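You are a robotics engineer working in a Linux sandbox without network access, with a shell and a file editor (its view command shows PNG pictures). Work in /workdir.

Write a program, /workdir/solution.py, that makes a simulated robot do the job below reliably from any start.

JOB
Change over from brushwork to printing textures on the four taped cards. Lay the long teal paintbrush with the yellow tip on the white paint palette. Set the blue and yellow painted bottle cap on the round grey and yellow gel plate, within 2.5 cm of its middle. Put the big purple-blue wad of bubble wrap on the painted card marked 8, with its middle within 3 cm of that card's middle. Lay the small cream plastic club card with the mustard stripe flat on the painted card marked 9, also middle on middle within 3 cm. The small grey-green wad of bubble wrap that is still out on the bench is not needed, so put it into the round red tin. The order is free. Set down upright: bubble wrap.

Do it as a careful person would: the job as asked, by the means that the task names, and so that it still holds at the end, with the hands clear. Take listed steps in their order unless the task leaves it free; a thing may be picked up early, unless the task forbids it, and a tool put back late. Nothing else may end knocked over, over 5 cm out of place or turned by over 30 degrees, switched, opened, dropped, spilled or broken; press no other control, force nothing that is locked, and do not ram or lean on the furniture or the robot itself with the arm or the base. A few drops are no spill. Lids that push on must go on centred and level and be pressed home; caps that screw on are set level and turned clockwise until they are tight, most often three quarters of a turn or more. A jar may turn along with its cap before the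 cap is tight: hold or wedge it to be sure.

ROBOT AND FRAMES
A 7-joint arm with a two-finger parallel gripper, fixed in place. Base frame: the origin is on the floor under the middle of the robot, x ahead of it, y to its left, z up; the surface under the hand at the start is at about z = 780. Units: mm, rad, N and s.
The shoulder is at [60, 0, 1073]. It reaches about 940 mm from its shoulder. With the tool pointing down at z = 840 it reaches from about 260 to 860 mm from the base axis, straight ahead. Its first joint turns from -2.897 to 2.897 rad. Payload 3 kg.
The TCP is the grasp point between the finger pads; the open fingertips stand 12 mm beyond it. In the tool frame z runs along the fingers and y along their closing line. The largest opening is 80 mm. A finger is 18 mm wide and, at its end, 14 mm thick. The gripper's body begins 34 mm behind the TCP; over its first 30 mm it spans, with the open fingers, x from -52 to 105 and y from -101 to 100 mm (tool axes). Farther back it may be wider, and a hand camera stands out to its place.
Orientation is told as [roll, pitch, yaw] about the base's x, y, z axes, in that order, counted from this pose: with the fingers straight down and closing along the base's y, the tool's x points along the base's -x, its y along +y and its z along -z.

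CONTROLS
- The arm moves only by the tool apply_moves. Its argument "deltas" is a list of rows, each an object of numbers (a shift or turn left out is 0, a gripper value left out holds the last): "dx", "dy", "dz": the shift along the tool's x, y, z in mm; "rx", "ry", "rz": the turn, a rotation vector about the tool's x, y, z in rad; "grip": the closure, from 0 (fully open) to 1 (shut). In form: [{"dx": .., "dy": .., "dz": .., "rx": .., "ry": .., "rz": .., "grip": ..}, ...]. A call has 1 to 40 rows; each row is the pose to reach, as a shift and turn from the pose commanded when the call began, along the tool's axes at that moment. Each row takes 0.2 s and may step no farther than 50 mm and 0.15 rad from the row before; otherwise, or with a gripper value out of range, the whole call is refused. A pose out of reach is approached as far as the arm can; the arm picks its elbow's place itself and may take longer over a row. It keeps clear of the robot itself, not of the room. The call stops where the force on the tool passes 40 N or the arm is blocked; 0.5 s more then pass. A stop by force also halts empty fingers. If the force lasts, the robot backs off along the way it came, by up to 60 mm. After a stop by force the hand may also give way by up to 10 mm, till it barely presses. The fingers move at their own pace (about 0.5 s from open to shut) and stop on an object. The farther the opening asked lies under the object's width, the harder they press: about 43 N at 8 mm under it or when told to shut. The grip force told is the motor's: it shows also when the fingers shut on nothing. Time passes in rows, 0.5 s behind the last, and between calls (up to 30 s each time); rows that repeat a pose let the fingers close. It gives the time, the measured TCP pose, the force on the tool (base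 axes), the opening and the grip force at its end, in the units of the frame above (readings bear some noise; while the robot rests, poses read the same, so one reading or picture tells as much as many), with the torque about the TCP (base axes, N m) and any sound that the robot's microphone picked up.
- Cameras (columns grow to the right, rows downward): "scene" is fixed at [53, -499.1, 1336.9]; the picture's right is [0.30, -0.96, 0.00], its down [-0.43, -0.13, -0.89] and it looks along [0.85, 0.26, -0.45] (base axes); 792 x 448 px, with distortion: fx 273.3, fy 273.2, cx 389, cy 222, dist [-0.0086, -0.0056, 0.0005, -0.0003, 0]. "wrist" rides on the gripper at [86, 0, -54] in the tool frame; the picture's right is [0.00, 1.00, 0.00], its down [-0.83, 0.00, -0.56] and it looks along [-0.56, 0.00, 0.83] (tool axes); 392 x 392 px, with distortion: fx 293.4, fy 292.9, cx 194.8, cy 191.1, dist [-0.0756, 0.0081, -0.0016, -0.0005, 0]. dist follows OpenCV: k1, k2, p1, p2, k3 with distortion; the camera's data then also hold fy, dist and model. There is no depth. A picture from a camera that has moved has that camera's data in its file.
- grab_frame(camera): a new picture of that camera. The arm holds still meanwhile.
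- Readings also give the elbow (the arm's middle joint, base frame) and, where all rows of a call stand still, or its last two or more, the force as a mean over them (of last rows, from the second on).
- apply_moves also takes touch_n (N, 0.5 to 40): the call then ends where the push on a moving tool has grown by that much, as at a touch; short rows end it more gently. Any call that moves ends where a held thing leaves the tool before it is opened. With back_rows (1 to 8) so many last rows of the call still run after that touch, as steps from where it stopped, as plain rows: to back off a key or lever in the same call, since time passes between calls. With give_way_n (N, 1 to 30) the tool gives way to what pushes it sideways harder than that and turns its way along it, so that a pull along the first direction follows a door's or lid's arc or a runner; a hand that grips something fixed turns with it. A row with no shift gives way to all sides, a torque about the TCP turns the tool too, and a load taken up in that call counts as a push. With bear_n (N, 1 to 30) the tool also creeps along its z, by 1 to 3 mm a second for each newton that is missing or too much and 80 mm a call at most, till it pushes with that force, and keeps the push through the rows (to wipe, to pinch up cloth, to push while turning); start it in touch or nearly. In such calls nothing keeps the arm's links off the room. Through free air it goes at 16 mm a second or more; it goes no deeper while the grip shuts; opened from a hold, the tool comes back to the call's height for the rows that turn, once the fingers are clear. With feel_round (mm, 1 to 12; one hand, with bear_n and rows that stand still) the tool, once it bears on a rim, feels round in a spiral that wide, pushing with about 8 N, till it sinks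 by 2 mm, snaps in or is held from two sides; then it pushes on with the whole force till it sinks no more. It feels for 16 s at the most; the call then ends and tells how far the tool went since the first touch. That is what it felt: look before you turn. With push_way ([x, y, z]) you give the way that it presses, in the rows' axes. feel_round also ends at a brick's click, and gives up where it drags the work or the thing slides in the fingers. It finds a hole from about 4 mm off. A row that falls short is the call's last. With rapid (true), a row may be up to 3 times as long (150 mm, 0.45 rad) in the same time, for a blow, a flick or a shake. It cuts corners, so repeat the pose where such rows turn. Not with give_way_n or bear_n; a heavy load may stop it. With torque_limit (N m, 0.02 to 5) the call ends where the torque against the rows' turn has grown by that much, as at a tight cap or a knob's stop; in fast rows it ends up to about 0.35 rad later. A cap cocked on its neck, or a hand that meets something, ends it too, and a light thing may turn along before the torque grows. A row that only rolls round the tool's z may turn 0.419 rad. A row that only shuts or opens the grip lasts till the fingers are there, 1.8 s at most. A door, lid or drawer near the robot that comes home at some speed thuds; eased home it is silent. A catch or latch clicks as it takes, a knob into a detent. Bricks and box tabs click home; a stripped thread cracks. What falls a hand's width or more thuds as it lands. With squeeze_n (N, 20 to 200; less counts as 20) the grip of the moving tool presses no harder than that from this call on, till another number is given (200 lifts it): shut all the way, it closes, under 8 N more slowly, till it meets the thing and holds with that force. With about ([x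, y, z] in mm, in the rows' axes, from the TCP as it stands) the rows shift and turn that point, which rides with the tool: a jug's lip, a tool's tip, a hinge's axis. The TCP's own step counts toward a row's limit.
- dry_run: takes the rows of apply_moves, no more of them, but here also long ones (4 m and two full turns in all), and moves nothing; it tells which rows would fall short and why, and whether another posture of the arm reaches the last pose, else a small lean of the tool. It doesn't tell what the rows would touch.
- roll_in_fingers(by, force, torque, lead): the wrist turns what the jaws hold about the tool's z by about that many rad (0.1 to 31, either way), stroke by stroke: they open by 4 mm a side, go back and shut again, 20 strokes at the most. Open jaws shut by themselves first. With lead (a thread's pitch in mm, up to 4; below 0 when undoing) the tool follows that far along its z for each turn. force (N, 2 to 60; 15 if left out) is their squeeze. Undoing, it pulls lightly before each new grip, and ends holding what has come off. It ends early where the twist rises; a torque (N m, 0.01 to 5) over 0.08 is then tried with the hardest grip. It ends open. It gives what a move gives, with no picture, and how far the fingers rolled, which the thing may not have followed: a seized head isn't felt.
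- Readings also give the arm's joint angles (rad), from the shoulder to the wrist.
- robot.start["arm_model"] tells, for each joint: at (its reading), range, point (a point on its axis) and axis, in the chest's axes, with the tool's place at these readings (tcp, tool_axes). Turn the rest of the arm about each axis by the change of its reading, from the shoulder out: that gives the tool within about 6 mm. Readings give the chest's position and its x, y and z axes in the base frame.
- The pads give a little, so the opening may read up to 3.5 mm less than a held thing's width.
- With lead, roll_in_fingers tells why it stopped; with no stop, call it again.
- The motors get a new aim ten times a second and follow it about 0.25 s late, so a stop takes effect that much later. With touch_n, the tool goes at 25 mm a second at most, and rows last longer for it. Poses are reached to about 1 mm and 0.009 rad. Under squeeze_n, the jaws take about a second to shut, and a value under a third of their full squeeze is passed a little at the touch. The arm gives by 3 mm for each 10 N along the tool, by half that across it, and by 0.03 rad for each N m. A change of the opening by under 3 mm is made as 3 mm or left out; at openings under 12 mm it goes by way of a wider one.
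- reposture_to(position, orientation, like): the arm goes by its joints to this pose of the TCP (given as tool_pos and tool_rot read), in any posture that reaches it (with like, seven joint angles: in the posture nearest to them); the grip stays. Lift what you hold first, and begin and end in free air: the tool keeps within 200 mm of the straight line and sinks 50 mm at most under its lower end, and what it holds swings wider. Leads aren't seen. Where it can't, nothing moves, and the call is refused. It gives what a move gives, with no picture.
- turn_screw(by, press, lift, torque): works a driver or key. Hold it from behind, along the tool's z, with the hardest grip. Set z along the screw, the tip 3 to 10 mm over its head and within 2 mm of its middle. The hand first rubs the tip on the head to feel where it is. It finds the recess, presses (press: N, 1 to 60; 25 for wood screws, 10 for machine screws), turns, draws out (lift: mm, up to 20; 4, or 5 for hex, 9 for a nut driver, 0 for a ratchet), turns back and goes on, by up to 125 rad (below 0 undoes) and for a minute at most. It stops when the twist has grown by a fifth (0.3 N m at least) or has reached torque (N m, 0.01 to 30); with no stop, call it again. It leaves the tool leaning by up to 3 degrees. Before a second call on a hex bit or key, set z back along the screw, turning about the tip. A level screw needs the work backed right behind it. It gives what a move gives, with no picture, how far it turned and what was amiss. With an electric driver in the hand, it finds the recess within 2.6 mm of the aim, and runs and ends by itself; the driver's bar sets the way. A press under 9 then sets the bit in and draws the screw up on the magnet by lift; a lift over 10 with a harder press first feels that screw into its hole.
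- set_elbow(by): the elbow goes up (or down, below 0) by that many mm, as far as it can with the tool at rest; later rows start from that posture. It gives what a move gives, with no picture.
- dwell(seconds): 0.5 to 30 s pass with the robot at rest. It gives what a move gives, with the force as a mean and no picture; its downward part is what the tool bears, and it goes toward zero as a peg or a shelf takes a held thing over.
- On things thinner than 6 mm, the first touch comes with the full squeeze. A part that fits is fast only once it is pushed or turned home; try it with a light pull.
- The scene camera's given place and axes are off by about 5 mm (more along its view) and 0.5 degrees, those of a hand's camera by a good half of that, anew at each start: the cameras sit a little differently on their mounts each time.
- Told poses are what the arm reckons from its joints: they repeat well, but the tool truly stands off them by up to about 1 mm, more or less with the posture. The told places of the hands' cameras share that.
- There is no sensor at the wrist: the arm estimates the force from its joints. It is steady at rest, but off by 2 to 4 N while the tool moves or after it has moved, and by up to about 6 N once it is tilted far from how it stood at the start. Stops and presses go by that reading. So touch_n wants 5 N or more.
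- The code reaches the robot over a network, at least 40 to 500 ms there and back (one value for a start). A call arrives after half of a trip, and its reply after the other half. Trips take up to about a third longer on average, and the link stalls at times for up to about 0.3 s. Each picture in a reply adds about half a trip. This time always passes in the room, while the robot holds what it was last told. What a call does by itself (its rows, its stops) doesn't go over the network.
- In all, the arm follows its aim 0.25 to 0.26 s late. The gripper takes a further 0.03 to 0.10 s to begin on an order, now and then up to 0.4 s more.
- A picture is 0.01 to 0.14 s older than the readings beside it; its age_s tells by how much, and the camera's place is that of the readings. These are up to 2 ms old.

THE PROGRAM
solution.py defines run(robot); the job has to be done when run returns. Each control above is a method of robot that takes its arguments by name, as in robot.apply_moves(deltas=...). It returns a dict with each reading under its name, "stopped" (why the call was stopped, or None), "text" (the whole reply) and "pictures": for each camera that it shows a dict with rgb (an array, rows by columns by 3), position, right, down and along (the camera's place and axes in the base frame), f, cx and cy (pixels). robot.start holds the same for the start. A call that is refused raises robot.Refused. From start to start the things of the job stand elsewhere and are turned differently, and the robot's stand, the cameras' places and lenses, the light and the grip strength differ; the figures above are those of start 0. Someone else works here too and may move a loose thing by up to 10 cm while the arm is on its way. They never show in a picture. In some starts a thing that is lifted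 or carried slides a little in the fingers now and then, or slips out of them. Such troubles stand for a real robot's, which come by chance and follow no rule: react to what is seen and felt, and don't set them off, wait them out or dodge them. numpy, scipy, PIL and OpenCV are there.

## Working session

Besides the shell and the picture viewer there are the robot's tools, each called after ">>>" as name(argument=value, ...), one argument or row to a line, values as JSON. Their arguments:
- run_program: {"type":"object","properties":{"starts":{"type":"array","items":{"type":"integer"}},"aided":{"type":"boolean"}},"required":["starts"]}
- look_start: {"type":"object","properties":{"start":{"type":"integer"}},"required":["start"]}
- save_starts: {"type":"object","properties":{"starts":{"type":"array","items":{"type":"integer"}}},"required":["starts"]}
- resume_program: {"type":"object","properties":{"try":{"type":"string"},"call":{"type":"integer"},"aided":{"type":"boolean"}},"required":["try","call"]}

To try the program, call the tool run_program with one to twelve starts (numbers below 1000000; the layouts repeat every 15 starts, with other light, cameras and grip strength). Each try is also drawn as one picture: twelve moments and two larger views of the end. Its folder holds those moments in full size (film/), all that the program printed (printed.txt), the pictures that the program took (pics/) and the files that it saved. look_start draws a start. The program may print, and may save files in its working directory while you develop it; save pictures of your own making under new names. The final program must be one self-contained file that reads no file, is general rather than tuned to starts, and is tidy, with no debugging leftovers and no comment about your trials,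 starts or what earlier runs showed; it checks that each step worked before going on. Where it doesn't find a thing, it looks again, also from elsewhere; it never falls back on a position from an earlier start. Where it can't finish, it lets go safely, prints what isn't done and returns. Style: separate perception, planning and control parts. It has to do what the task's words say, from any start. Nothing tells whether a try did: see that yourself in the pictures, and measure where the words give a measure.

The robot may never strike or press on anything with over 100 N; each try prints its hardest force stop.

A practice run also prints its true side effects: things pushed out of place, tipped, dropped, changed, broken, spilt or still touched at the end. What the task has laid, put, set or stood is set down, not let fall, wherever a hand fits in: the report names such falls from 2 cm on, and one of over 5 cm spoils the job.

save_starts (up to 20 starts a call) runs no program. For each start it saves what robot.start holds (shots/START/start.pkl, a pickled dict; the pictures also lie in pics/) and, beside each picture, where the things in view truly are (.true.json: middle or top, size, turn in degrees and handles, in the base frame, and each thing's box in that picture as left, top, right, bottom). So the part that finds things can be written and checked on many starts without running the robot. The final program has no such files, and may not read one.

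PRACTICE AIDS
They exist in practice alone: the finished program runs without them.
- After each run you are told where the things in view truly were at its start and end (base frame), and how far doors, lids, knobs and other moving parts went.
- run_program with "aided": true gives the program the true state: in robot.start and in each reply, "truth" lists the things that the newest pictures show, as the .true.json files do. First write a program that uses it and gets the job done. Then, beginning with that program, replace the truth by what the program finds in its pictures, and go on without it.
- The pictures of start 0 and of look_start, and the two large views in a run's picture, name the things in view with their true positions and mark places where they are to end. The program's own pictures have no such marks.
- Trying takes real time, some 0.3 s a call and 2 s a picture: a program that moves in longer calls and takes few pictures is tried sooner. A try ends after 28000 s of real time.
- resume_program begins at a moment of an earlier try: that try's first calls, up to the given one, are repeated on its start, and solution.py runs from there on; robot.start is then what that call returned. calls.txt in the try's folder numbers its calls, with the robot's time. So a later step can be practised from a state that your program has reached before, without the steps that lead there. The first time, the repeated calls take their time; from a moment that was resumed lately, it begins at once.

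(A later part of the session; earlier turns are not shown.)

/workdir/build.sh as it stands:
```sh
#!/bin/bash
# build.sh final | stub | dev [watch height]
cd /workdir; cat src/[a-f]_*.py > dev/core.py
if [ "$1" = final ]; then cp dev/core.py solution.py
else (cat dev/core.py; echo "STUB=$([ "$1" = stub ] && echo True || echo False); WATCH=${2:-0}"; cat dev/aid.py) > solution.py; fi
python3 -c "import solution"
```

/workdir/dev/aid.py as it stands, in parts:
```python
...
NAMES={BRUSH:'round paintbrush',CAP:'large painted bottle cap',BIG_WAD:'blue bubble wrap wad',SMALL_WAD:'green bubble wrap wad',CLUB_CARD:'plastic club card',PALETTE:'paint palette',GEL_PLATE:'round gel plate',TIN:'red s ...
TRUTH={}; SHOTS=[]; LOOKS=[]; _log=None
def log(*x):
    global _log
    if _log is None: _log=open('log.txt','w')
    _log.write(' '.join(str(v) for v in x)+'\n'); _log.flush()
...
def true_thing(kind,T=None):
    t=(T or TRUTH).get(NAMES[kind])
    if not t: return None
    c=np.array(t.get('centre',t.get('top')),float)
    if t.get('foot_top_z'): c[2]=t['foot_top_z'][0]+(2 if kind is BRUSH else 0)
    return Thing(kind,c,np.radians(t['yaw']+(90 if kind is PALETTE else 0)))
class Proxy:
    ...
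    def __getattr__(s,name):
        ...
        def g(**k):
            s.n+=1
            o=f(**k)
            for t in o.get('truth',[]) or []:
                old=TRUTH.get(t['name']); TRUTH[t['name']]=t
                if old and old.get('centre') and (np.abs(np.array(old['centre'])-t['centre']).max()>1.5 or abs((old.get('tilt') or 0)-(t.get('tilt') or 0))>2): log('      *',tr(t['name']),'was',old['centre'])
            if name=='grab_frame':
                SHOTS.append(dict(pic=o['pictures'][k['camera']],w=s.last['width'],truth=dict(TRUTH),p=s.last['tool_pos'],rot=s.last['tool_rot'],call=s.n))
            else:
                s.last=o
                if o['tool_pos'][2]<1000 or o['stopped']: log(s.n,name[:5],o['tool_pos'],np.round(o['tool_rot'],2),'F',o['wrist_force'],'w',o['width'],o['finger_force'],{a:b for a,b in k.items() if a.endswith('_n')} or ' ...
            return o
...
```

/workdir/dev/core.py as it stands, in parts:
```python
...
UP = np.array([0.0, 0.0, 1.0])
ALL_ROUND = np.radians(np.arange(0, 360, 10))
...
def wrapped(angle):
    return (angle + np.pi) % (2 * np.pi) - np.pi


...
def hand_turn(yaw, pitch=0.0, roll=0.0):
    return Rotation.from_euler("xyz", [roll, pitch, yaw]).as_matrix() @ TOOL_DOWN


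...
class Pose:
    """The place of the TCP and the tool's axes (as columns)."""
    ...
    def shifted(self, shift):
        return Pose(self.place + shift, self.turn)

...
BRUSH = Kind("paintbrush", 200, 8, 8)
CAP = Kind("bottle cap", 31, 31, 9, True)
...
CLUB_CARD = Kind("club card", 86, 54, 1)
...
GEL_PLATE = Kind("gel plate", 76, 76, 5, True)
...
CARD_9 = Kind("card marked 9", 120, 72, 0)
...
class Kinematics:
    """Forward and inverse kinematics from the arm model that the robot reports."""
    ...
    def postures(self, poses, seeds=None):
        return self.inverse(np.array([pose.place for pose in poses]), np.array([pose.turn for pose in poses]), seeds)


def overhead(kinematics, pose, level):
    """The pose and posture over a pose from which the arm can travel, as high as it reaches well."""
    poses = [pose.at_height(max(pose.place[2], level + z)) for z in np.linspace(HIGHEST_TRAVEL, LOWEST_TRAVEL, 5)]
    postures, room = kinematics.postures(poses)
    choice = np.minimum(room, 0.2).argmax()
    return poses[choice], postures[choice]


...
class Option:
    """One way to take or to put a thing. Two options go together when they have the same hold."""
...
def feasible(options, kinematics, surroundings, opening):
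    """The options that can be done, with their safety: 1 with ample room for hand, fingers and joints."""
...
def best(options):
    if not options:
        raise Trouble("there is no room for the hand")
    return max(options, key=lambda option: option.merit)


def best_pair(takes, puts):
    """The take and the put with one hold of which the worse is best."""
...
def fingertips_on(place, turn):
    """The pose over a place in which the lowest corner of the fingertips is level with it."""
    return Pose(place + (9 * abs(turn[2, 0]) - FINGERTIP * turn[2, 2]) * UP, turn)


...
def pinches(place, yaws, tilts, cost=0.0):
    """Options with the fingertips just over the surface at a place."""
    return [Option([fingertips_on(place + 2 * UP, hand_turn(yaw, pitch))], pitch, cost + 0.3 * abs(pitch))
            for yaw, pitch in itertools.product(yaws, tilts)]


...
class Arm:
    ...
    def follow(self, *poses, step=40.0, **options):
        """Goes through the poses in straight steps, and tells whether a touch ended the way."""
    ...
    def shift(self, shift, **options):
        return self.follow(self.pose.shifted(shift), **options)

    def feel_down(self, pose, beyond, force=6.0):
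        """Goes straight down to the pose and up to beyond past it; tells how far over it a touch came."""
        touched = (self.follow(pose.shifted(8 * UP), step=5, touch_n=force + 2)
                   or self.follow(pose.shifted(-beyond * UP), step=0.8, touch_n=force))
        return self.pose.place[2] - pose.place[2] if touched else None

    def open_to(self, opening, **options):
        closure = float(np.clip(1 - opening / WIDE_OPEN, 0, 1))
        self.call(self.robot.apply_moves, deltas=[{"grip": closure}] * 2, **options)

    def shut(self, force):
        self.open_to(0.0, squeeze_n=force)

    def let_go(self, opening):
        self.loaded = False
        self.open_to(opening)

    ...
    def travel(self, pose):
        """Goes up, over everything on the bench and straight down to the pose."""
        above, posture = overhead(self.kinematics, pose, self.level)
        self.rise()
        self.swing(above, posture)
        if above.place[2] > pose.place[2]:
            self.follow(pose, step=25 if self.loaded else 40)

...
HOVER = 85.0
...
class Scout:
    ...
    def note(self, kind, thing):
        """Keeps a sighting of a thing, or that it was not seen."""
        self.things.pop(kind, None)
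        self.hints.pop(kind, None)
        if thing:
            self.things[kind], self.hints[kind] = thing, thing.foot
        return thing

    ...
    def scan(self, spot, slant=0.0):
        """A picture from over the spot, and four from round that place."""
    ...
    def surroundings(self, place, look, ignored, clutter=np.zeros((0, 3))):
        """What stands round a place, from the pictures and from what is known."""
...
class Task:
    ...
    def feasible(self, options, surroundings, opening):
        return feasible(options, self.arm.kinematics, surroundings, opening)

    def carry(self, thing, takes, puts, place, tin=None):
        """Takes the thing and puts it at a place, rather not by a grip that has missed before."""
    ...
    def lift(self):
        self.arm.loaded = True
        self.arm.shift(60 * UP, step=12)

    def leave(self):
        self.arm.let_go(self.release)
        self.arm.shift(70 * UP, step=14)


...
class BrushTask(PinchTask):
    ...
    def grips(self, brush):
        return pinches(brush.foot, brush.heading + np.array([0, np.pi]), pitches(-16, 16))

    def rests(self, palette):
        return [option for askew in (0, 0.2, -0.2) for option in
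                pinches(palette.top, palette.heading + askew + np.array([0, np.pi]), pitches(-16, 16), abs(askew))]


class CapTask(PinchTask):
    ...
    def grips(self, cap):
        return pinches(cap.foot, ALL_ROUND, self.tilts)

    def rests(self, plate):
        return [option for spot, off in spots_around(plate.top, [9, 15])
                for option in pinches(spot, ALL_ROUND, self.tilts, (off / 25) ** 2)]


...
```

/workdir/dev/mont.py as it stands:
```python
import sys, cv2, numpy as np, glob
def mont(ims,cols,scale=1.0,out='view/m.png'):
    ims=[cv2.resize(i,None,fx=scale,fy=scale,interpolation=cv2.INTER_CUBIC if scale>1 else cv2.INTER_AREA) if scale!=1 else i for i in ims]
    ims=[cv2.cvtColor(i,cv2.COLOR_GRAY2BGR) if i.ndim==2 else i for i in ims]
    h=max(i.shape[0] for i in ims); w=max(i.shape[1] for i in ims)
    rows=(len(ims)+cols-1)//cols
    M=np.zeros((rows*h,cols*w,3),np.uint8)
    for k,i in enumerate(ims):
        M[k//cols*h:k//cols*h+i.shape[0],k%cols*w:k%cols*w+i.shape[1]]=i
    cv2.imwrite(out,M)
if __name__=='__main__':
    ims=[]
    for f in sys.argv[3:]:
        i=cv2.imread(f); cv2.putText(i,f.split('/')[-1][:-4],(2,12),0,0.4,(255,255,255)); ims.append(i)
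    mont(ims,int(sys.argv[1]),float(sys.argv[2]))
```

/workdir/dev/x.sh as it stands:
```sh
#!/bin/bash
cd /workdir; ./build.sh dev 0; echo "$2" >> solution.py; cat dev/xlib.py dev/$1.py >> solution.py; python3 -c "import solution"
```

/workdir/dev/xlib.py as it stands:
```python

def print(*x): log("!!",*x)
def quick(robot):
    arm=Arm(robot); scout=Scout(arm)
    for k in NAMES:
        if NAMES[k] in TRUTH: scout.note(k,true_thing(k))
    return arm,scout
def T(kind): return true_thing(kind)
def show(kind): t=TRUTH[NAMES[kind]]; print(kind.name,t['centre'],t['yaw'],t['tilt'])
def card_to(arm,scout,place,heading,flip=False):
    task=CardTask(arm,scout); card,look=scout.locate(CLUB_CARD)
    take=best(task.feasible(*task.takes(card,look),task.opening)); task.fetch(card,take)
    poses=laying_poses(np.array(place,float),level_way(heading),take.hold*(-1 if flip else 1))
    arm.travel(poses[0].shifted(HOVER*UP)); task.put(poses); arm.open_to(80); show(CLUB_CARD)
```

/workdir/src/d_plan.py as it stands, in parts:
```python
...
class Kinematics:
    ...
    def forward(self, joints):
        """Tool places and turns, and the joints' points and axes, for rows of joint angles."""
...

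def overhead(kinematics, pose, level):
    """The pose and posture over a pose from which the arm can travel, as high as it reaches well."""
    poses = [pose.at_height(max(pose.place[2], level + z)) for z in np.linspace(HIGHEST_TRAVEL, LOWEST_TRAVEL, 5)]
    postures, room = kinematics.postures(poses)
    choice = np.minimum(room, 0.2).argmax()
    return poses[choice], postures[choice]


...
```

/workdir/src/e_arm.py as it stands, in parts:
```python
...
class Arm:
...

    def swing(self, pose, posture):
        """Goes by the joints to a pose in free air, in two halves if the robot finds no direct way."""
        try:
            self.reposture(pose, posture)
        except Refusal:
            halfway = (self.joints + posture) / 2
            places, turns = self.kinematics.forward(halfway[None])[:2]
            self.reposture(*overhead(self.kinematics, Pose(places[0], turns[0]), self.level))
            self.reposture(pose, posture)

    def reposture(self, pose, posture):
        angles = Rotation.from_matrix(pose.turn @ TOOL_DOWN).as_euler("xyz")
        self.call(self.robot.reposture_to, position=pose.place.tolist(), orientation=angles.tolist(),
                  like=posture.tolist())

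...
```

```bash
cd /workdir; cat > dev/x5.py <<'E'
def _run(robot):
    arm,scout=quick(robot); arm.open_to(80); scout.level=arm.level=781.6
    cap=T(CAP); show(CAP); scout.scan(cap.foot)
    task=CapTask(arm,scout); plate=T(GEL_PLATE)
    for k in NAMES:
        if NAMES[k] in TRUTH: scout.note(k,true_thing(k))
    b=T(BRUSH); yaw=b.heading+np.pi/2
    here=scout.surroundings(cap.foot,scout.scan(cap.foot),[CAP]); 
    takes=task.feasible(pinches(np.array([*cap.foot[:2],786.]),ALL_ROUND,task.tilts),here,45)
    there=scout.surroundings(plate.foot,scout.scan(plate.foot),[CAP,GEL_PLATE])
    puts=task.feasible(task.rests(plate),there,41)
    take,put=best_pair(takes,puts)
    arm.travel(take.poses[0].shifted(HOVER*UP)); arm.open_to(45); print(arm.feel_down(take.poses[0],8)); arm.shift(2*UP); arm.shut(25); show(CAP); task.lift()
    arm.travel(put.poses[0].shifted(HOVER*UP)); task.put(put.poses); arm.open_to(80); show(CAP)
    scout.scan(T(CAP).foot)
    card_to(arm,scout,T(CARD_9).foot,np.pi/2,True)
    scout.scan(T(CLUB_CARD).foot)
E
dev/x.sh x5
```

```text
(no output)
```

>>> resume_program(
  try="runs/022_start55",
  call=236,
  aided=true,
)

```text
start 55: the program ran to its end; ended at 508 s after 43 calls; force stops 0; side effects: paint cap tipped; paint cap is still touched; paint cap was dropped, not set down; picture: runs/024_start55/film.png
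truly, at the start (base frame, mm): round paintbrush middle [732.0, 42.0, 787.0], turned 75.0 degrees; paint palette middle [725.0, 197.0, 788.0], turned -89.0 degrees; large painted bottle cap middle [332.0, 199.0, 784.0], turned -145.0 degrees; round gel plate middle [874.0, 215.0, 784.0], turned -90.0 degrees; blue bubble wrap wad middle [530.0, -121.0, 823.0], turned 171.0 degrees; number 8 card top [875.0, 43.0, 782.0], turned -90.0 degrees; green bubble wrap wad middle [423.0, 231.0, 817.0], turned -95.0 degrees; red scrap tin middle [362.0, -204.0, 819.0], turned -132.0 degrees; plastic club card middle [430.0, 87.0, 797.0], turned -90.0 degrees; number 9 card top [778.0, -112.0, 782.0], turned -90.0 degrees
truly, at the end (base frame, mm): round paintbrush middle [730.0, 198.0, 798.0], turned 170.0 degrees; paint palette middle [725.0, 197.0, 788.0], turned -89.0 degrees; large painted bottle cap middle [824.0, 197.0, 966.0], turned -164.0 degrees; round gel plate middle [874.0, 215.0, 784.0], turned -90.0 degrees; blue bubble wrap wad middle [874.0, 44.0, 825.0], turned 103.0 degrees; number 8 card top [875.0, 43.0, 782.0], turned -90.0 degrees; green bubble wrap wad middle [370.0, -175.0, 821.0], turned 137.0 degrees; red scrap tin middle [362.0, -204.0, 819.0], turned -132.0 degrees; plastic club card middle [430.0, 87.0, 797.0], turned -90.0 degrees; number 9 card top [778.0, -112.0, 782.0], turned -90.0 degrees; water mug middle [821.0, 318.0, 843.0], turned -10.0 degrees; glue stick cap middle [1000.0, 183.0, 888.0], turned -33.0 degrees; left tape strip middle [839.0, 120.0, 782.0], turned -90.0 degrees; glue stick middle [1000.0, 183.0, 835.0], turned -33.0 degrees; script stamp middle [943.0, 282.0, 792.0], turned -34.0 degrees; ochre paint tube middle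 [707.0, 334.0, 791.0], turned 118.0 degrees
truly, parts that move: pliers handle turns from 0 (shut) to 40 (open) degrees: 4.4 at the start, 4.4 to 4.4 on the way, 4.4 at the end; punch button slides from 0 (shut) to 4 (open) mm: -0 at the start, -0 to -0 on the way, -0 at the end; water mister pump slides from 0 (shut) to 6 (open) mm: -0 at the start, -0 to -0 on the way, -0 at the end; date stamp handle slides from 0 (shut) to 12 (open) mm: -0 at the start, -0 to -0 on the way, -0 at the end
```

```bash
cd /workdir; cut -c1-200 runs/024_start55/log.txt | tail -40
```

```text
!! bottle cap [825.0, 196.0, 794.0] -165.0 143
  options 73 229
  plan [825. 196. 803.] [   0.   30. -140.] safety 0.30 cost 0.16
  plan [866. 212. 804.] [   0.   30. -110.] safety 0.88 cost 0.29
33 repos [825.7, 196.7, 972.4] [ 0.    0.52 -2.44] F [-1.4, -2.6, -0.4] w 79.7 0.1   
34 apply [824.7, 195.5, 887.5] [-0.    0.52 -2.44] F [-1.0, -1.2, -1.3] w 79.7 0.1   
35 apply [824.3, 195.8, 887.5] [-0.    0.52 -2.44] F [-1.1, -1.4, -1.3] w 44.5 0.0   
36 apply [825.4, 196.1, 811.1] [-0.    0.52 -2.45] F [-0.3, -1.5, 0.0] w 44.5 0.0 {'touch_n': 8.0}  
37 apply [825.4, 195.6, 797.6] [-0.    0.52 -2.44] F [-0.4, 0.1, 1.8] w 44.4 0.1 {'touch_n': 6.0} stopped in row 21: the force on the tool changed by as much  
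!! -5.292304845413241
38 apply [825.2, 195.2, 799.7] [-0.    0.52 -2.44] F [-0.8, 0.3, -0.5] w 44.5 0.0   
39 apply [825.2, 195.2, 799.7] [-0.    0.52 -2.44] F [-0.8, 0.2, -0.4] w 29.8 20.5 {'squeeze_n': 25}  
!! bottle cap [825.0, 196.0, 794.0] -164.0 144
      * large[825.0, 196.0, 854.0] y-164.0 t144 was [825.0, 196.0, 794.0]
40 apply [824.9, 195.7, 859.2] [-0.    0.52 -2.44] F [-1.6, -1.9, 0.8] w 29.8 20.6   
      * large[824.0, 196.0, 966.0] y-164.0 t144 was [825.0, 196.0, 854.0]
41 apply [824.5, 195.7, 971.4] [-0.    0.52 -2.44] F [-0.1, -2.0, -0.9] w 29.8 20.5   
!! ut.poses); arm.open_to(80); show(CAP)
    ~~~~~~~~~~^^^^^^^^^^^^^^^^^^^^^^^^^^^^^^^^
  File "solution.py", line 1127, in travel
    self.swing(above, posture)
    ~~~~~~~~~~^^^^^^^^^^^^^^^^
  File "solution.py", line 1115, in swing
    self.reposture(*overhead(self.kinematics, Pose(places[0], turns[0]), self.level))
    ~~~~~~~~~~~~~~^^^^^^^^^^^^^^^^^^^^^^^^^^^^^^^^^^^^^^^^^^^^^^^^^^^^^^^^^^^^^^^^^^^
  File "solution.py", line 1120, in reposture
    self.call(self.robot.reposture_to, position=pose.place.tolist(), orientation=angles.tolist(),
    ~~~~~~~~~^^^^^^^^^^^^^^^^^^^^^^^^^^^^^^^^^^^^^^^^^^^^^^^^^^^^^^^^^^^^^^^^^^^^^^^^^^^^^^^^^^^^
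              like=posture.tolist())
              ^^^^^^^^^^^^^^^^^^^^^^
  File "solution.py", line 1054, in call
    raise Refusal(f"a move was refused: {refusal}") from None
<run_path>.Refusal: a move was refused: it found no way there; nothing moved

end cpu 15
```

```bash
cd /workdir; tail -5 runs/024_start55/calls.txt; grep -il "refus" runs/*/calls.txt runs/*/log.txt | head; for d in runs/02[0-2]*; do echo $d $(grep -c reposture $d/calls.txt); done; python3 - <<'E'
exec(open('/workdir/dev/off.py').read())
import pickle
st=pickle.load(open('shots/10/start.pkl','rb')); K=Kinematics(st)
print(K.low,K.high)
for p in (Pose(np.array([824.5,195.7,971.4]),hand_turn(-2.44,.52)),Pose(np.array([866,212,804.]),hand_turn(np.radians(-110),np.radians(30)))):
    a,q=overhead(K,p,781.6); print(a.place,q,K.postures([a])[1])
E
```

```text
273 501.5 s apply_moves
274 502.3 s apply_moves
275 503.9 s apply_moves
276 505.8 s apply_moves
277 507.4 s apply_moves
runs/010_start15/log.txt
runs/010_start19/log.txt
runs/024_start55/log.txt
runs/020_start39 81
runs/020_start47 44
runs/020_start48 44
runs/020_start53 48
runs/021_start39 131
runs/022_start54 44
runs/022_start55 465
runs/022_start56 44
runs/022_start57 48
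runs/022_start58 48
runs/022_start59 48
[-2.86 -1.73 -2.86  0.1  -2.86 -0.58 -3.65] [2.86 1.73 2.86 3.04 2.86 3.12 2.08]
[824.5 195.7 971.6] [-0.35  0.81  0.72  1.52 -0.42  0.53 -3.44] [0.2]
[ 866.   212.  1011.6] [ 0.26  0.93 -0.17  0.9   0.66  1.12  1.86] [0.22]
```

```bash
cd /workdir; python3 - <<'E'
import re
p='src/e_arm.py'; s=open(p).read()
old=s[s.index("    def swing(self"):s.index("    def reposture(self")]
new='''    def swing(self, pose, posture):
        """Goes by the joints to a pose in free air; with the arm drawn in if the robot finds no direct way."""
        try:
            self.reposture(pose, posture)
        except Refusal:
            for joints in (self.joints, posture):
                self.reposture(*self.kinematics.drawn_in(joints))
            self.reposture(pose, posture)

'''
open(p,'w').write(s.replace(old,new))
p='src/d_plan.py'; s=open(p).read()
s=s.replace('''

def overhead(kinematics''','''
    def drawn_in(self, joints):
        """The pose and posture with the hand high and near the robot, and the first and last joint as given."""
        posture = np.array([joints[0], -0.2, 0.0, 2.27, 0.0, 1.07, joints[6]])
        places, turns = self.forward(posture[None])[:2]
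        return Pose(places[0], turns[0]), posture


def overhead(kinematics''',1)
open(p,'w').write(s)
p='dev/aid.py'; s=open(p).read()
s=s.replace("            o=f(**k)\n","            try: o=f(**k)\n            except s.Refused as e: log('!! REFUSED',name,e,np.round(k.get('position',0)),np.round(k.get('like',0),2),'from',s.last['tool_pos'],s.last['joint angles']); s.n-=1; raise\n")
open(p,'w').write(s)
E
cat > dev/x5.py <<'E'
def _run(robot):
    arm,scout=quick(robot); scout.level=arm.level=781.6; arm.loaded=True
    task=CapTask(arm,scout)
    pose=Pose(np.array([866,212,804.+5]),hand_turn(np.radians(-110),np.radians(30)))
    arm.travel(pose.shifted(HOVER*UP)); arm.feel_down(pose,15); arm.shift(0.8*UP); task.leave(); arm.open_to(80); show(CAP)
    scout.scan(T(CAP).foot)
    card_to(arm,scout,T(CARD_9).foot,np.pi/2,True)
    scout.scan(T(CLUB_CARD).foot)
E
dev/x.sh x5
```

```text
(no output)
```

>>> resume_program(
  try="runs/024_start55",
  call=277,
  aided=true,
)

```text
start 55: the program ran to its end; ended at 602 s after 49 calls; force stops 0; side effects: paint cap was dropped, not set down; key card was dropped, not set down; plastic club card was let fall 7 cm into its place; picture: runs/025_start55/film.png
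truly, at the start (base frame, mm): round paintbrush middle [732.0, 42.0, 787.0], turned 75.0 degrees; paint palette middle [725.0, 197.0, 788.0], turned -89.0 degrees; large painted bottle cap middle [332.0, 199.0, 784.0], turned -145.0 degrees; round gel plate middle [874.0, 215.0, 784.0], turned -90.0 degrees; blue bubble wrap wad middle [530.0, -121.0, 823.0], turned 171.0 degrees; number 8 card top [875.0, 43.0, 782.0], turned -90.0 degrees; green bubble wrap wad middle [423.0, 231.0, 817.0], turned -95.0 degrees; red scrap tin middle [362.0, -204.0, 819.0], turned -132.0 degrees; plastic club card middle [430.0, 87.0, 797.0], turned -90.0 degrees; number 9 card top [778.0, -112.0, 782.0], turned -90.0 degrees
truly, at the end (base frame, mm): round paintbrush middle [738.0, 83.0, 787.0], turned -144.0 degrees; paint palette middle [725.0, 197.0, 788.0], turned -88.0 degrees; large painted bottle cap middle [869.0, 219.0, 791.0], turned 91.0 degrees; round gel plate middle [874.0, 216.0, 784.0], turned -90.0 degrees; blue bubble wrap wad middle [874.0, 44.0, 825.0], turned 103.0 degrees; number 8 card top [875.0, 43.0, 782.0], turned -90.0 degrees; green bubble wrap wad middle [370.0, -175.0, 821.0], turned 137.0 degrees; red scrap tin middle [362.0, -204.0, 819.0], turned -132.0 degrees; plastic club card middle [667.0, 30.0, 790.0], turned -178.0 degrees; number 9 card top [778.0, -112.0, 782.0], turned -90.0 degrees; pliers handle middle [537.0, 32.0, 784.0], turned to 4.4 degrees (shut 0.0, open 40.0); teal pliers middle [521.0, 17.0, 784.0], turned -105.0 degrees; bottom tape strip middle [738.0, -37.0, 783.0], turned -90.0 degrees; centre tape strip middle [826.0, -38.0, 782.0], turned -90.0 degrees; washi tape roll middle [430.0, 100.0, 788.0], turned -90.0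 degrees; painted card sheet middle [821.0, -44.0, 782.0], turned -90.0 degrees
truly, parts that move: date stamp handle slides from 0 (shut) to 12 (open) mm: -0 at the start, -0 to -0 on the way, -0 at the end; punch button slides from 0 (shut) to 4 (open) mm: -0 at the start, -0 to -0 on the way, -0 at the end; pliers handle turns from 0 (shut) to 40 (open) degrees: 4.4 at the start, 4.4 to 4.4 on the way, 4.4 at the end
```

```bash
cd /workdir; cut -c1-200 runs/025_start55/log.txt | tail -70
```

```text
2 apply [866.2, 212.1, 893.8] [ 0.    0.52 -1.92] F [-2.0, -0.6, 0.7] w 0.0 2.7   
3 apply [865.7, 212.1, 817.3] [ 0.    0.52 -1.93] F [1.1, -1.8, 1.5] w 0.0 2.7 {'touch_n': 8.0}  
4 apply [865.9, 211.8, 811.9] [ 0.    0.52 -1.93] F [-0.4, -2.8, 2.1] w 0.0 3.6 {'touch_n': 6.0} stopped in row 12: the force on the tool changed by as much  
5 apply [865.9, 211.9, 811.8] [ 0.    0.52 -1.93] F [-0.1, -2.8, 2.0] w 0.0 2.2   
6 apply [865.9, 212.2, 811.9] [ 0.    0.52 -1.92] F [0.0, -2.1, 0.8] w 40.9 0.1   
7 apply [866.4, 211.9, 882.1] [ 0.    0.52 -1.92] F [0.8, -1.4, 0.1] w 40.9 0.0   
8 apply [866.4, 212.1, 882.2] [ 0.    0.52 -1.92] F [0.9, -1.2, 0.5] w 79.9 0.1   
!! bottle cap [869.0, 219.0, 791.0] 91.0 0
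  find club card 5 m0.23 r-0.20 [431.2  90.8 796. ] -89  true [430.  87. 796.] -90 err 3.9 t2.3
  support -8.0
35 apply [430.6, 132.3, 888.6] [-0.49 -0.    0.01] F [-0.1, 0.7, 3.2] w 79.9 0.0   
  find club card 1 m0.15 r-0.54 [432.9  89.2 796. ] -90  true [430.  87. 796.] -90 err 3.6 t0.5
37 apply [430.3, 132.3, 888.0] [-0.49  0.    0.02] F [0.7, 1.5, 2.5] w 23.9 0.0   
38 apply [430.8, 132.8, 811.7] [-0.49  0.    0.01] F [-0.2, -0.5, 5.9] w 23.9 0.1 {'touch_n': 7}  
39 apply [430.7, 132.4, 803.9] [-0.49  0.    0.02] F [0.2, 1.0, 5.9] w 23.9 0.1 {'touch_n': 5} stopped in row 12: the force on the tool changed by as much  
40 apply [430.5, 125.2, 803.9] [-0.48 -0.    0.02] F [-0.7, 2.4, 3.8] w 23.9 0.0   
      * plastic[430.0, 86.0, 797.0] y-90.0 t3 was [430.0, 87.0, 797.0]
41 apply [430.9, 125.4, 806.1] [-0.49 -0.    0.01] F [-0.6, 0.4, 8.6] w 13.7 19.6 {'squeeze_n': 20}  
      * plastic[430.0, 64.0, 821.0] y-89.0 t62 was [430.0, 86.0, 797.0]
42 apply [430.5, 85.7, 863.0] [-0.48  0.    0.02] F [0.1, 2.5, 2.1] w 0.3 34.3   
      * plastic[431.0, 64.0, 819.0] y-89.0 t62 was [430.0, 64.0, 821.0]
43 apply [430.7, 86.2, 860.0] [-0.48  0.    0.02] F [0.2, 1.9, 3.4] w 0.3 35.2   
      * plastic[430.0, 66.0, 817.0] y-89.0 t59 was [431.0, 64.0, 819.0]
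44 apply [430.7, 86.1, 860.1] [-0.48  0.    0.02] F [0.2, 1.8, 3.4] w 12.3 0.0   
      * plastic[430.0, 63.0, 818.0] y-89.0 t62 was [430.0, 66.0, 817.0]
45 apply [431.4, 76.0, 854.6] [-0.48  0.    0.02] F [-1.3, 1.3, 2.4] w 12.3 0.0   
      * plastic[430.0, 58.0, 821.0] y-89.0 t62 was [430.0, 63.0, 818.0]
46 apply [431.5, 76.1, 854.6] [-0.48  0.    0.02] F [-1.4, 0.8, 2.4] w 1.0 10.4 {'squeeze_n': 20}  
      * plastic[430.0, 58.0, 880.0] y-89.0 t62 was [430.0, 58.0, 821.0]
47 apply [431.7, 75.5, 914.4] [-0.48  0.    0.02] F [-1.7, 1.6, 2.0] w 1.0 9.6   
      * plastic[431.0, 57.0, 993.0] y-88.0 t62 was [430.0, 58.0, 880.0]
      * plastic[667.0, 30.0, 790.0] y-178.0 t173 was [431.0, 57.0, 993.0]
49 repos [629.6, 23.0, 1061.9] [0.11 0.   1.63] F [0.3, 0.3, -1.7] w 0.0 27.3  the held thing left the tool; the commanded pose is now the  ['heard: thud, thud']
!! ~~~~~~^^^^^^^^^^^^^^^^^^^^^^^^^^^^^^^^^^^^^^^
  File "solution.py", line 1676, in card_to
    arm.travel(poses[0].shifted(HOVER*UP)); task.put(poses); arm.open_to(80); show(CLUB_CARD)
    ~~~~~~~~~~^^^^^^^^^^^^^^^^^^^^^^^^^^^^
  File "solution.py", line 1132, in travel
    self.swing(above, posture)
    ~~~~~~~~~~^^^^^^^^^^^^^^^^
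  File "solution.py", line 1117, in swing
    self.reposture(pose, posture)
    ~~~~~~~~~~~~~~^^^^^^^^^^^^^^^
  File "solution.py", line 1125, in reposture
    self.call(self.robot.reposture_to, position=pose.place.tolist(), orientation=angles.tolist(),
    ~~~~~~~~~^^^^^^^^^^^^^^^^^^^^^^^^^^^^^^^^^^^^^^^^^^^^^^^^^^^^^^^^^^^^^^^^^^^^^^^^^^^^^^^^^^^^
              like=posture.tolist())
              ^^^^^^^^^^^^^^^^^^^^^^
  File "solution.py", line 1064, in call
    raise Dropped("it slipped out of the fingers")
<run_path>.Dropped: it slipped out of the fingers

end cpu 9
```

View /workdir/runs/025_start55/film.png

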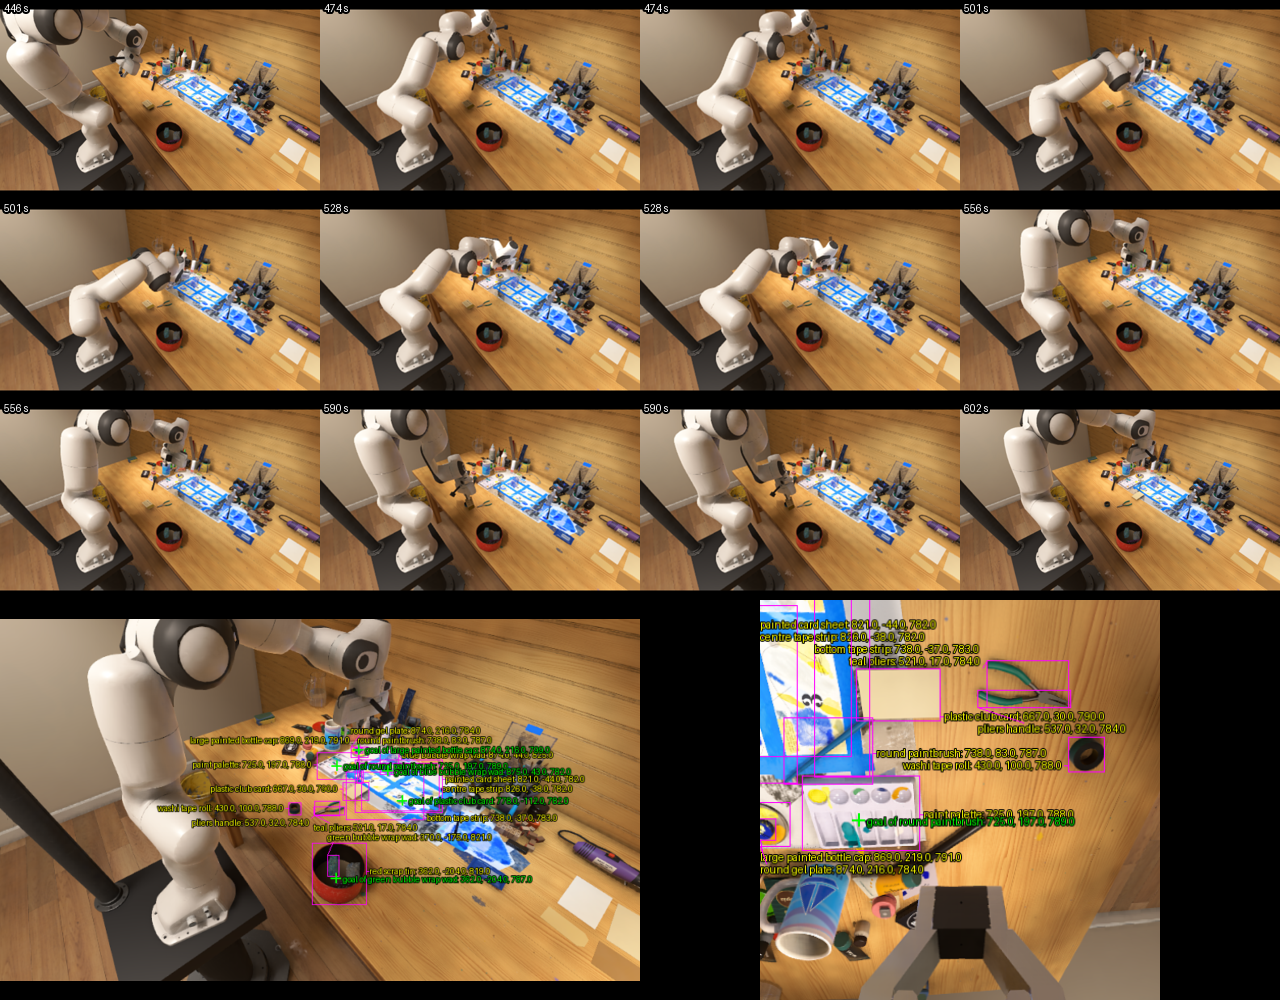

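```bash
cd /workdir; for d in runs/01[1-48-9]* runs/02[0-2]*; do n=$(grep -c "^==" $d/log.txt); s=$(grep -E "^!!" $d/log.txt | grep -iE "slip|no card" | cut -c4-18 | tr '\n' ';'); echo "$d $n $s"; done; grep -B6 -A1 "left the tool" runs/014*/log.txt runs/02[0-2]*/log.txt | grep -E "\*|left the" | cut -c1-170 | head -60
```

```text
runs/011_start16 7 
runs/011_start17 8 
runs/011_start18 6 purple-blue wad;
runs/011_start20 5 
runs/011_start21 6 
runs/011_start22 5 
runs/011_start23 5 
runs/011_start34 5 
runs/012_start17 0 
runs/013_start17 0 
runs/014_start24 7 purple-blue wad;
runs/014_start25 7 paintbrush: it ;purple-blue wad;
runs/014_start26 7 bottle cap: it ;
runs/014_start27 8 
runs/014_start28 5 
runs/014_start29 8 purple-blue wad;
runs/018_start30 8 
runs/018_start31 7 
runs/019_start32 15 club card: ther;club card: ther;Not done: the c;
runs/019_start33 14 
runs/019_start35 5 
runs/019_start36 6 
runs/019_start37 7 
runs/019_start38 13 
runs/020_start39 13 purple-blue wad;
runs/020_start47 5 
runs/020_start48 5 
runs/020_start53 6 
runs/021_start39 13 club card: ther;club card: ther;club card: ther;Not done: the c;
runs/022_start54 5 
runs/022_start55 14 grey-green wad:;bottle cap: it ;
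runs/022_start56 5 
runs/022_start57 6 
runs/022_start58 6 
runs/022_start59 6 
runs/014_start24/log.txt-      * green[494.0, 151.0, 817.0] y88.0 t1 was [495.0, 148.0, 817.0]
runs/014_start24/log.txt:52 apply [495.2, 148.4, 838.2] [-0.    0.    2.62] F [-0.6, 1.2, -1.2] w 32.2 0.1  stopped in row 2: the held thing left the tool; the commande 
runs/014_start24/log.txt-      * green[493.0, 149.0, 817.0] y87.0 t0 was [494.0, 151.0, 817.0]
runs/014_start24/log.txt:53 apply [495.3, 148.4, 838.3] [-0.    0.    2.62] F [-0.7, 1.2, -1.3] w 27.5 3.0  stopped in row 2: the held thing left the tool; the commande 
runs/014_start24/log.txt:54 apply [495.3, 148.4, 838.5] [-0.    0.    2.62] F [-0.6, 1.1, -1.0] w 22.7 9.9  stopped in row 2: the held thing left the tool; the commande 
runs/014_start24/log.txt-      * green[492.0, 149.0, 877.0] y84.0 t0 was [493.0, 149.0, 817.0]
runs/014_start24/log.txt-      * blue[576.0, 122.0, 823.0] y-168.0 t0 was [577.0, 127.0, 823.0]
runs/014_start24/log.txt:156 apply [578.0, 127.3, 840.0] [-0.   -0.14  0.  ] F [-0.5, 0.8, 1.1] w 50.2 7.9  stopped in row 2: the held thing left the tool; the commande 
runs/014_start24/log.txt-      * blue[576.0, 119.0, 823.0] y-175.0 t0 was [576.0, 123.0, 823.0]
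runs/014_start24/log.txt:244 apply [576.0, 122.9, 838.3] [ 0.   -0.14 -0.  ] F [0.2, 1.1, 0.6] w 57.9 0.2  stopped in row 2: the held thing left the tool; the commande 
runs/014_start24/log.txt:245 apply [576.0, 122.9, 838.4] [ 0.   -0.14 -0.  ] F [0.3, 0.8, 0.8] w 53.4 2.1  stopped in row 2: the held thing left the tool; the commande 
runs/014_start24/log.txt:246 apply [575.9, 123.2, 838.7] [ 0.   -0.14 -0.  ] F [0.6, 1.2, 1.8] w 49.0 3.8  stopped in row 2: the held thing left the tool; the commande 
runs/014_start24/log.txt:247 apply [575.8, 123.1, 838.7] [ 0.   -0.14 -0.  ] F [0.4, 0.9, 0.3] w 45.6 7.0  stopped in row 2: the held thing left the tool; the commande 
runs/014_start24/log.txt-      * blue[569.0, 120.0, 823.0] y166.0 t1 was [574.0, 119.0, 823.0]
runs/014_start24/log.txt:248 apply [576.5, 122.5, 840.9] [ 0.   -0.14 -0.  ] F [0.5, 0.4, 0.3] w 43.4 5.1  stopped in row 2: the held thing left the tool; the commande 
runs/014_start24/log.txt-      * blue[569.0, 120.0, 879.0] y165.0 t7 was [569.0, 119.0, 823.0]
runs/014_start24/log.txt:250 apply [576.4, 122.7, 900.5] [ 0.   -0.14 -0.  ] F [-0.3, -0.6, -0.3] w 39.7 9.3  stopped in row 6: the held thing left the tool; the commande
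runs/014_start24/log.txt-      * blue[614.0, 176.0, 805.0] y55.0 t111 was [569.0, 120.0, 879.0]
runs/014_start24/log.txt-      * round[723.0, 195.0, 816.0] y171.0 t15 was [725.0, 194.0, 798.0]
runs/014_start24/log.txt-      * round[722.0, 219.0, 809.0] y-167.0 t11 was [723.0, 195.0, 816.0]
runs/014_start24/log.txt-      * paint[729.0, 199.0, 788.0] y-87.0 t0 was [726.0, 197.0, 788.0]
runs/014_start24/log.txt-      * blue[615.0, 178.0, 806.0] y56.0 t110 was [614.0, 176.0, 805.0]
runs/014_start24/log.txt:288 apply [614.2, 176.6, 810.3] [ 0.   -0.14  2.62] F [-0.4, 0.4, -0.1] w 61.8 2.0  stopped in row 2: the held thing left the tool; the commande 
runs/014_start24/log.txt-      * round[722.0, 225.0, 805.0] y-161.0 t7 was [722.0, 219.0, 809.0]
runs/014_start24/log.txt-      * paint[730.0, 201.0, 788.0] y-85.0 t0 was [729.0, 199.0, 788.0]
runs/014_start24/log.txt-      * blue[617.0, 176.0, 806.0] y57.0 t109 was [615.0, 178.0, 806.0]
runs/014_start24/log.txt-      * round[719.0, 234.0, 801.0] y-155.0 t4 was [722.0, 225.0, 805.0]
runs/014_start24/log.txt-      * blue[617.0, 174.0, 807.0] y57.0 t107 was [617.0, 176.0, 806.0]
runs/014_start24/log.txt:290 apply [614.5, 176.8, 810.4] [ 0.   -0.14  2.63] F [0.2, 0.2, -0.7] w 53.6 0.9  stopped in row 2: the held thing left the tool; the commande 
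runs/014_start24/log.txt-      * round[720.0, 236.0, 801.0] y-154.0 t4 was [719.0, 234.0, 801.0]
runs/014_start24/log.txt:291 apply [614.6, 176.8, 811.0] [-0.   -0.14  2.63] F [0.5, -0.6, 1.1] w 49.9 5.3  stopped in row 2: the held thing left the tool; the commande 
runs/014_start24/log.txt-      * round[723.0, 238.0, 798.0] y-153.0 t31 was [720.0, 236.0, 801.0]
runs/014_start24/log.txt-      * paint[734.0, 202.0, 788.0] y-84.0 t0 was [731.0, 201.0, 788.0]
runs/014_start24/log.txt-      * blue[622.0, 173.0, 806.0] y50.0 t105 was [618.0, 175.0, 807.0]
runs/014_start24/log.txt:292 apply [614.6, 176.8, 810.5] [-0.   -0.14  2.63] F [0.1, 0.0, 0.1] w 46.4 1.4  stopped in row 2: the held thing left the tool; the commande 
runs/014_start24/log.txt-      * round[724.0, 237.0, 798.0] y-154.0 t44 was [723.0, 238.0, 798.0]
runs/014_start25/log.txt-      * round[732.0, 42.0, 846.0] y75.0 t1 was [732.0, 41.0, 786.0]
runs/014_start25/log.txt-      * round[729.0, 41.0, 786.0] y76.0 t0 was [732.0, 42.0, 846.0]
runs/014_start25/log.txt:111 apply [731.7, 41.7, 939.3] [-0.   -0.28  1.32] F [-0.1, -0.4, 0.1] w 0.0 0.5  stopped in row 4: the held thing left the tool; the commande ['
runs/014_start25/log.txt:192 apply [529.4, -121.2, 839.7] [-0.   -0.14  1.22] F [0.9, -0.5, -0.5] w 60.1 0.1  stopped in row 2: the held thing left the tool; the commande
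runs/014_start25/log.txt-      * blue[530.0, -122.0, 883.0] y168.0 t3 was [531.0, -122.0, 824.0]
runs/014_start25/log.txt-      * blue[530.0, -123.0, 1014.0] y168.0 t3 was [530.0, -122.0, 883.0]
runs/014_start25/log.txt-      * blue[483.0, -77.0, 827.0] y179.0 t83 was [530.0, -123.0, 1014.0]
runs/014_start25/log.txt:198 repos [592.8, -115.1, 1044.8] [ 0.02 -0.12  1.07] F [2.2, 1.6, -4.6] w 37.3 0.1  the held thing left the tool; the commanded pose is now the 
runs/014_start25/log.txt-      * blue[470.0, -19.0, 811.0] y-94.0 t85 was [483.0, -77.0, 827.0]
runs/014_start26/log.txt:240 apply [377.9, 127.2, 842.9] [ 0.   -0.28  2.27] F [-0.8, 0.6, -1.6] w 0.0 16.0  stopped in row 5: the held thing left the tool; the commande 
runs/014_start27/log.txt:52 apply [303.0, 429.9, 839.3] [ 0.  0. -0.] F [-1.9, -2.5, 3.0] w 31.8 0.2  stopped in row 2: the held thing left the tool; the commande 
runs/014_start27/log.txt:54 apply [302.9, 430.0, 839.1] [ 0.  0. -0.] F [-2.0, -2.5, 2.8] w 23.5 4.2  stopped in row 2: the held thing left the tool; the commande 
runs/014_start27/log.txt-      * blue[546.0, 199.0, 823.0] y157.0 t0 was [546.0, 201.0, 823.0]
runs/014_start27/log.txt:194 apply [545.3, 200.7, 839.8] [0. 0. 0.] F [-1.5, -1.6, -0.1] w 53.8 1.4  stopped in row 2: the held thing left the tool; the commande 
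runs/014_start27/log.txt:195 apply [545.3, 200.7, 839.8] [0. 0. 0.] F [-1.4, -1.6, -0.1] w 49.5 2.9  stopped in row 2: the held thing left the tool; the commande 
runs/014_start27/log.txt:196 apply [545.3, 200.6, 839.8] [0. 0. 0.] F [-1.4, -1.6, -0.1] w 44.8 3.7  stopped in row 2: the held thing left the tool; the commande 
runs/014_start27/log.txt:197 apply [545.3, 200.7, 839.8] [0. 0. 0.] F [-1.4, -1.6, -0.1] w 38.0 18.1  stopped in row 2: the held thing left the tool; the commande 
runs/014_start27/log.txt-      * blue[547.0, 198.0, 883.0] y159.0 t0 was [547.0, 198.0, 824.0]
runs/014_start28/log.txt-      * green[213.0, 273.0, 817.0] y164.0 t1 was [216.0, 268.0, 817.0]
runs/014_start28/log.txt:53 apply [217.6, 269.3, 838.1] [ 0.   0.  -1.4] F [1.6, -1.7, 0.0] w 28.2 0.0  stopped in row 2: the held thing left the tool; the commande 
runs/014_start28/log.txt-      * green[215.0, 273.0, 817.0] y164.0 t1 was [213.0, 273.0, 817.0]
runs/014_start28/log.txt:54 apply [217.4, 269.2, 839.0] [-0.   0.  -1.4] F [1.1, -1.8, -0.3] w 24.5 0.1  stopped in row 2: the held thing left the tool; the commande 
runs/014_start28/log.txt:55 apply [217.4, 269.4, 839.1] [ 0.    0.   -1.39] F [1.1, -1.8, 1.2] w 19.5 8.4  stopped in row 2: the held thing left the tool; the commande 
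runs/014_start28/log.txt-      * green[214.0, 273.0, 877.0] y164.0 t1 was [214.0, 273.0, 817.0]
```

```bash
cd /workdir
cat > dev/x6.py <<'E'
def carried(pose, point, to, turn):
    return Pose(to - turn @ pose.turn.T @ (point - pose.place), turn)
def turning_poses(cap, yaw):
    back, forth = hand_turn(yaw, np.radians(-26)), hand_turn(yaw, np.radians(52))
    lying, standing = cap.foot + CAP.height / 2 * UP, cap.foot + CAP.width / 2 * UP
    grip, regrip = fingertips_on(cap.foot + 2 * UP, back), Pose(standing - 6 * back[:, 2], back)
    return [grip, carried(grip, lying, standing, forth), regrip, carried(regrip, standing, lying + 5 * UP, forth)]
def flip(arm,scout):
    task=CapTask(arm,scout); cap=replace(T(CAP),foot=np.array([*T(CAP).foot[:2],780.])); look=scout.scan(cap.foot); scout.note(CAP,cap)
    opt=best(task.feasible([Option(turning_poses(cap,yaw),0) for yaw in ALL_ROUND],scout.surroundings(cap.foot,look,[CAP]),45)); print(opt.safety)
    grip,stood,regrip,laid=opt.poses
    arm.travel(grip.shifted(HOVER*UP)); arm.open_to(45); task.take([grip]); show(CAP)
    arm.follow(stood.shifted(40*UP)); show(CAP); print(arm.feel_down(stood,6)); arm.shift(0.8*UP); show(CAP); arm.let_go(39); show(CAP)
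    arm.follow(regrip); show(CAP); arm.shut(25); show(CAP); task.lift()
    arm.follow(laid.shifted(40*UP)); show(CAP); print(arm.feel_down(laid,6)); show(CAP); task.leave(); arm.open_to(80); show(CAP)
def drag(arm,to,force=8):
    c=T(CLUB_CARD); pose=fingertips_on(np.array([*c.foot[:2],783.]),hand_turn(c.heading+np.pi/2))
    if abs(wrapped(c.heading+np.pi/2))>2: pose=fingertips_on(np.array([*c.foot[:2],783.]),hand_turn(c.heading-np.pi/2))
    arm.open_to(20); arm.travel(pose.shifted(20*UP)); print('touch',arm.feel_down(pose,8))
    shift=np.append(np.array(to[:2])-c.foot[:2],0)
    for part in range(4):
        arm.shift(shift/4,step=8,bear_n=force); show(CLUB_CARD)
    arm.shift(60*UP); arm.open_to(80)
def _run(robot):
    arm,scout=quick(robot); scout.mount,scout.level=pickle.load(open('/workdir/dev/cal0.pkl','rb')); arm.level=scout.level
    flip(arm,scout); scout.scan(T(CAP).foot); 
    task=CapTask(arm,scout); cap=T(CAP); cap=replace(cap,foot=np.array([*cap.foot[:2],780.])); plate=T(GEL_PLATE); scout.note(CAP,cap)
    takes=task.feasible(task.grips(cap),scout.surroundings(cap.foot,scout.scan(cap.foot),[CAP]),45)
    puts=task.feasible(task.rests(plate),scout.surroundings(plate.foot,scout.scan(plate.foot),[CAP,GEL_PLATE]),41)
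    scout.confirm=lambda t:None
    task.carry(cap,takes,puts,plate.top); show(CAP); scout.scan(plate.foot)
    card_to(arm,scout,(825,-62,782),np.pi/2,True); scout.scan(T(CLUB_CARD).foot)
    drag(arm,(660,-110)); scout.scan(T(CLUB_CARD).foot)
    drag(arm,T(CARD_9).foot); scout.scan(T(CLUB_CARD).foot)
E
python3 - <<'E'
exec(open('/workdir/dev/off.py').read())
vs=[]
print(glob.glob('runs/*start0*'))
E
```

```text
['runs/023_start0', 'runs/008_start0', 'runs/002_start0']
```

```bash
cd /workdir; sed -i "s#scout.mount,scout.level=pickle.load(open('/workdir/dev/cal0.pkl','rb')); arm.level=scout.level#scout.survey([CAP,CLUB_CARD])#" dev/x6.py; dev/x.sh x6
```

```text
(no output)
```

>>> run_program(
  starts=[0],
  aided=true,
)

```text
start 0: the program ran to its end; ended at 64 s after 36 calls; force stops 0; side effects: none; picture: runs/026_start0/film.png
truly, at the start (base frame, mm): round paintbrush middle [682.0, 92.0, 787.0], turned 75.0 degrees; paint palette middle [675.0, 247.0, 788.0], turned -89.0 degrees; large painted bottle cap middle [449.0, 432.0, 784.0], turned -19.0 degrees; round gel plate middle [824.0, 265.0, 784.0], turned -90.0 degrees; blue bubble wrap wad middle [470.0, 161.0, 823.0], turned -89.0 degrees; number 8 card top [825.0, 93.0, 782.0], turned -90.0 degrees; green bubble wrap wad middle [413.0, 322.0, 817.0], turned 20.0 degrees; red scrap tin middle [416.0, -172.0, 819.0], turned -18.0 degrees; plastic club card middle [380.0, 137.0, 797.0], turned -90.0 degrees; number 9 card top [728.0, -62.0, 782.0], turned -90.0 degrees; black marker middle [553.0, 302.0, 788.0], turned -137.0 degrees; black ink pad lid middle [593.0, 476.0, 794.0], turned -138.0 degrees; ochre paint tube cap middle [613.0, 360.0, 799.0], turned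 118.0 degrees; white paper scrap middle [604.0, 404.0, 780.0], its own corners [[570.0, 409.0, 780.0], [578.0, 344.0, 780.0], [633.0, 420.0, 780.0], [633.0, 447.0, 780.0]], 100% lying open; black ink pad middle [593.0, 476.0, 787.0], turned -138.0 degrees; punch button middle [662.0, 443.0, 808.0], slid to -0.0 (shut 0.0, open 4.0)
truly, at the end (base frame, mm): round paintbrush middle [682.0, 92.0, 787.0], turned 75.0 degrees; paint palette middle [675.0, 247.0, 788.0], turned -89.0 degrees; large painted bottle cap middle [449.0, 432.0, 784.0], turned -19.0 degrees; round gel plate middle [824.0, 265.0, 784.0], turned -90.0 degrees; blue bubble wrap wad middle [470.0, 161.0, 823.0], turned -89.0 degrees; number 8 card top [825.0, 93.0, 782.0], turned -90.0 degrees; green bubble wrap wad middle [413.0, 322.0, 817.0], turned 20.0 degrees; red scrap tin middle [416.0, -172.0, 819.0], turned -18.0 degrees; plastic club card middle [380.0, 137.0, 797.0], turned -90.0 degrees; number 9 card top [728.0, -62.0, 782.0], turned -90.0 degrees; ochre paint tube cap middle [613.0, 360.0, 799.0], turned 118.0 degrees; black marker middle [553.0, 302.0, 788.0], turned -137.0 degrees; black ink pad lid middle [593.0, 476.0, 794.0], turned -138.0 degrees; white paper scrap middle [604.0, 404.0, 780.0], its own corners [[570.0, 409.0, 780.0], [578.0, 344.0, 780.0], [633.0, 420.0, 780.0], [633.0, 447.0, 780.0]], 100% lying open; punch button middle [662.0, 443.0, 808.0], slid to -0.0 (shut 0.0, open 4.0); ochre paint tube middle [657.0, 384.0, 791.0], turned 118.0 degrees
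truly, parts that move: punch button slides from 0 (shut) to 4 (open) mm: -0 at the start, -0 to -0 on the way, -0 at the end; pliers handle turns from 0 (shut) to 40 (open) degrees: 4.4 at the start, 4.4 to 4.4 on the way, 4.4 at the end; water mister pump slides from 0 (shut) to 6 (open) mm: -0 at the start, -0 to -0 on the way, -0 at the end
```

```bash
cd /workdir; cut -c1-200 runs/026_start0/log.txt | tail -30
```

```text
      * wooden[919.0, -211.0, 800.0] y-92.0 t0 was [894.0, -218.0, 799.0]
      * wooden[894.0, -218.0, 799.0] y25.0 t90 was [919.0, -211.0, 800.0]
calibrate [-1.4407  0.6615 -2.939   0.0041  0.0112 -0.0017] 780.2212044318633
  find bottle cap 13 m0.60 r0.13 [450.8 432.  780.2] -18  true [449. 432. 780.] -19 err 1.8 t4.4
  find club card 13 m0.42 r0.14 [381.5 136.8 795.5] -91  true [380. 137. 796.] -90 err 1.5 t3.5
!! Traceback (most recent call last):
  File "solution.py", line 1659, in run
    try: _run(Proxy(robot))
         ~~~~^^^^^^^^^^^^^^
  File "solution.py", line 1702, in _run
    flip(arm,scout); scout.scan(T(CAP).foot);
    ~~~~^^^^^^^^^^^
  File "solution.py", line 1686, in flip
    opt=best(task.feasible([Option(turning_poses(cap,yaw),0) for yaw in ALL_ROUND],scout.surroundings(cap.foot,look,[CAP]),45)); print(opt.safety)
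  File "solution.py", line 940, in best
    raise Trouble("there is no room for the hand")
<run_path>.Trouble: there is no room for the hand

end cpu 19
```

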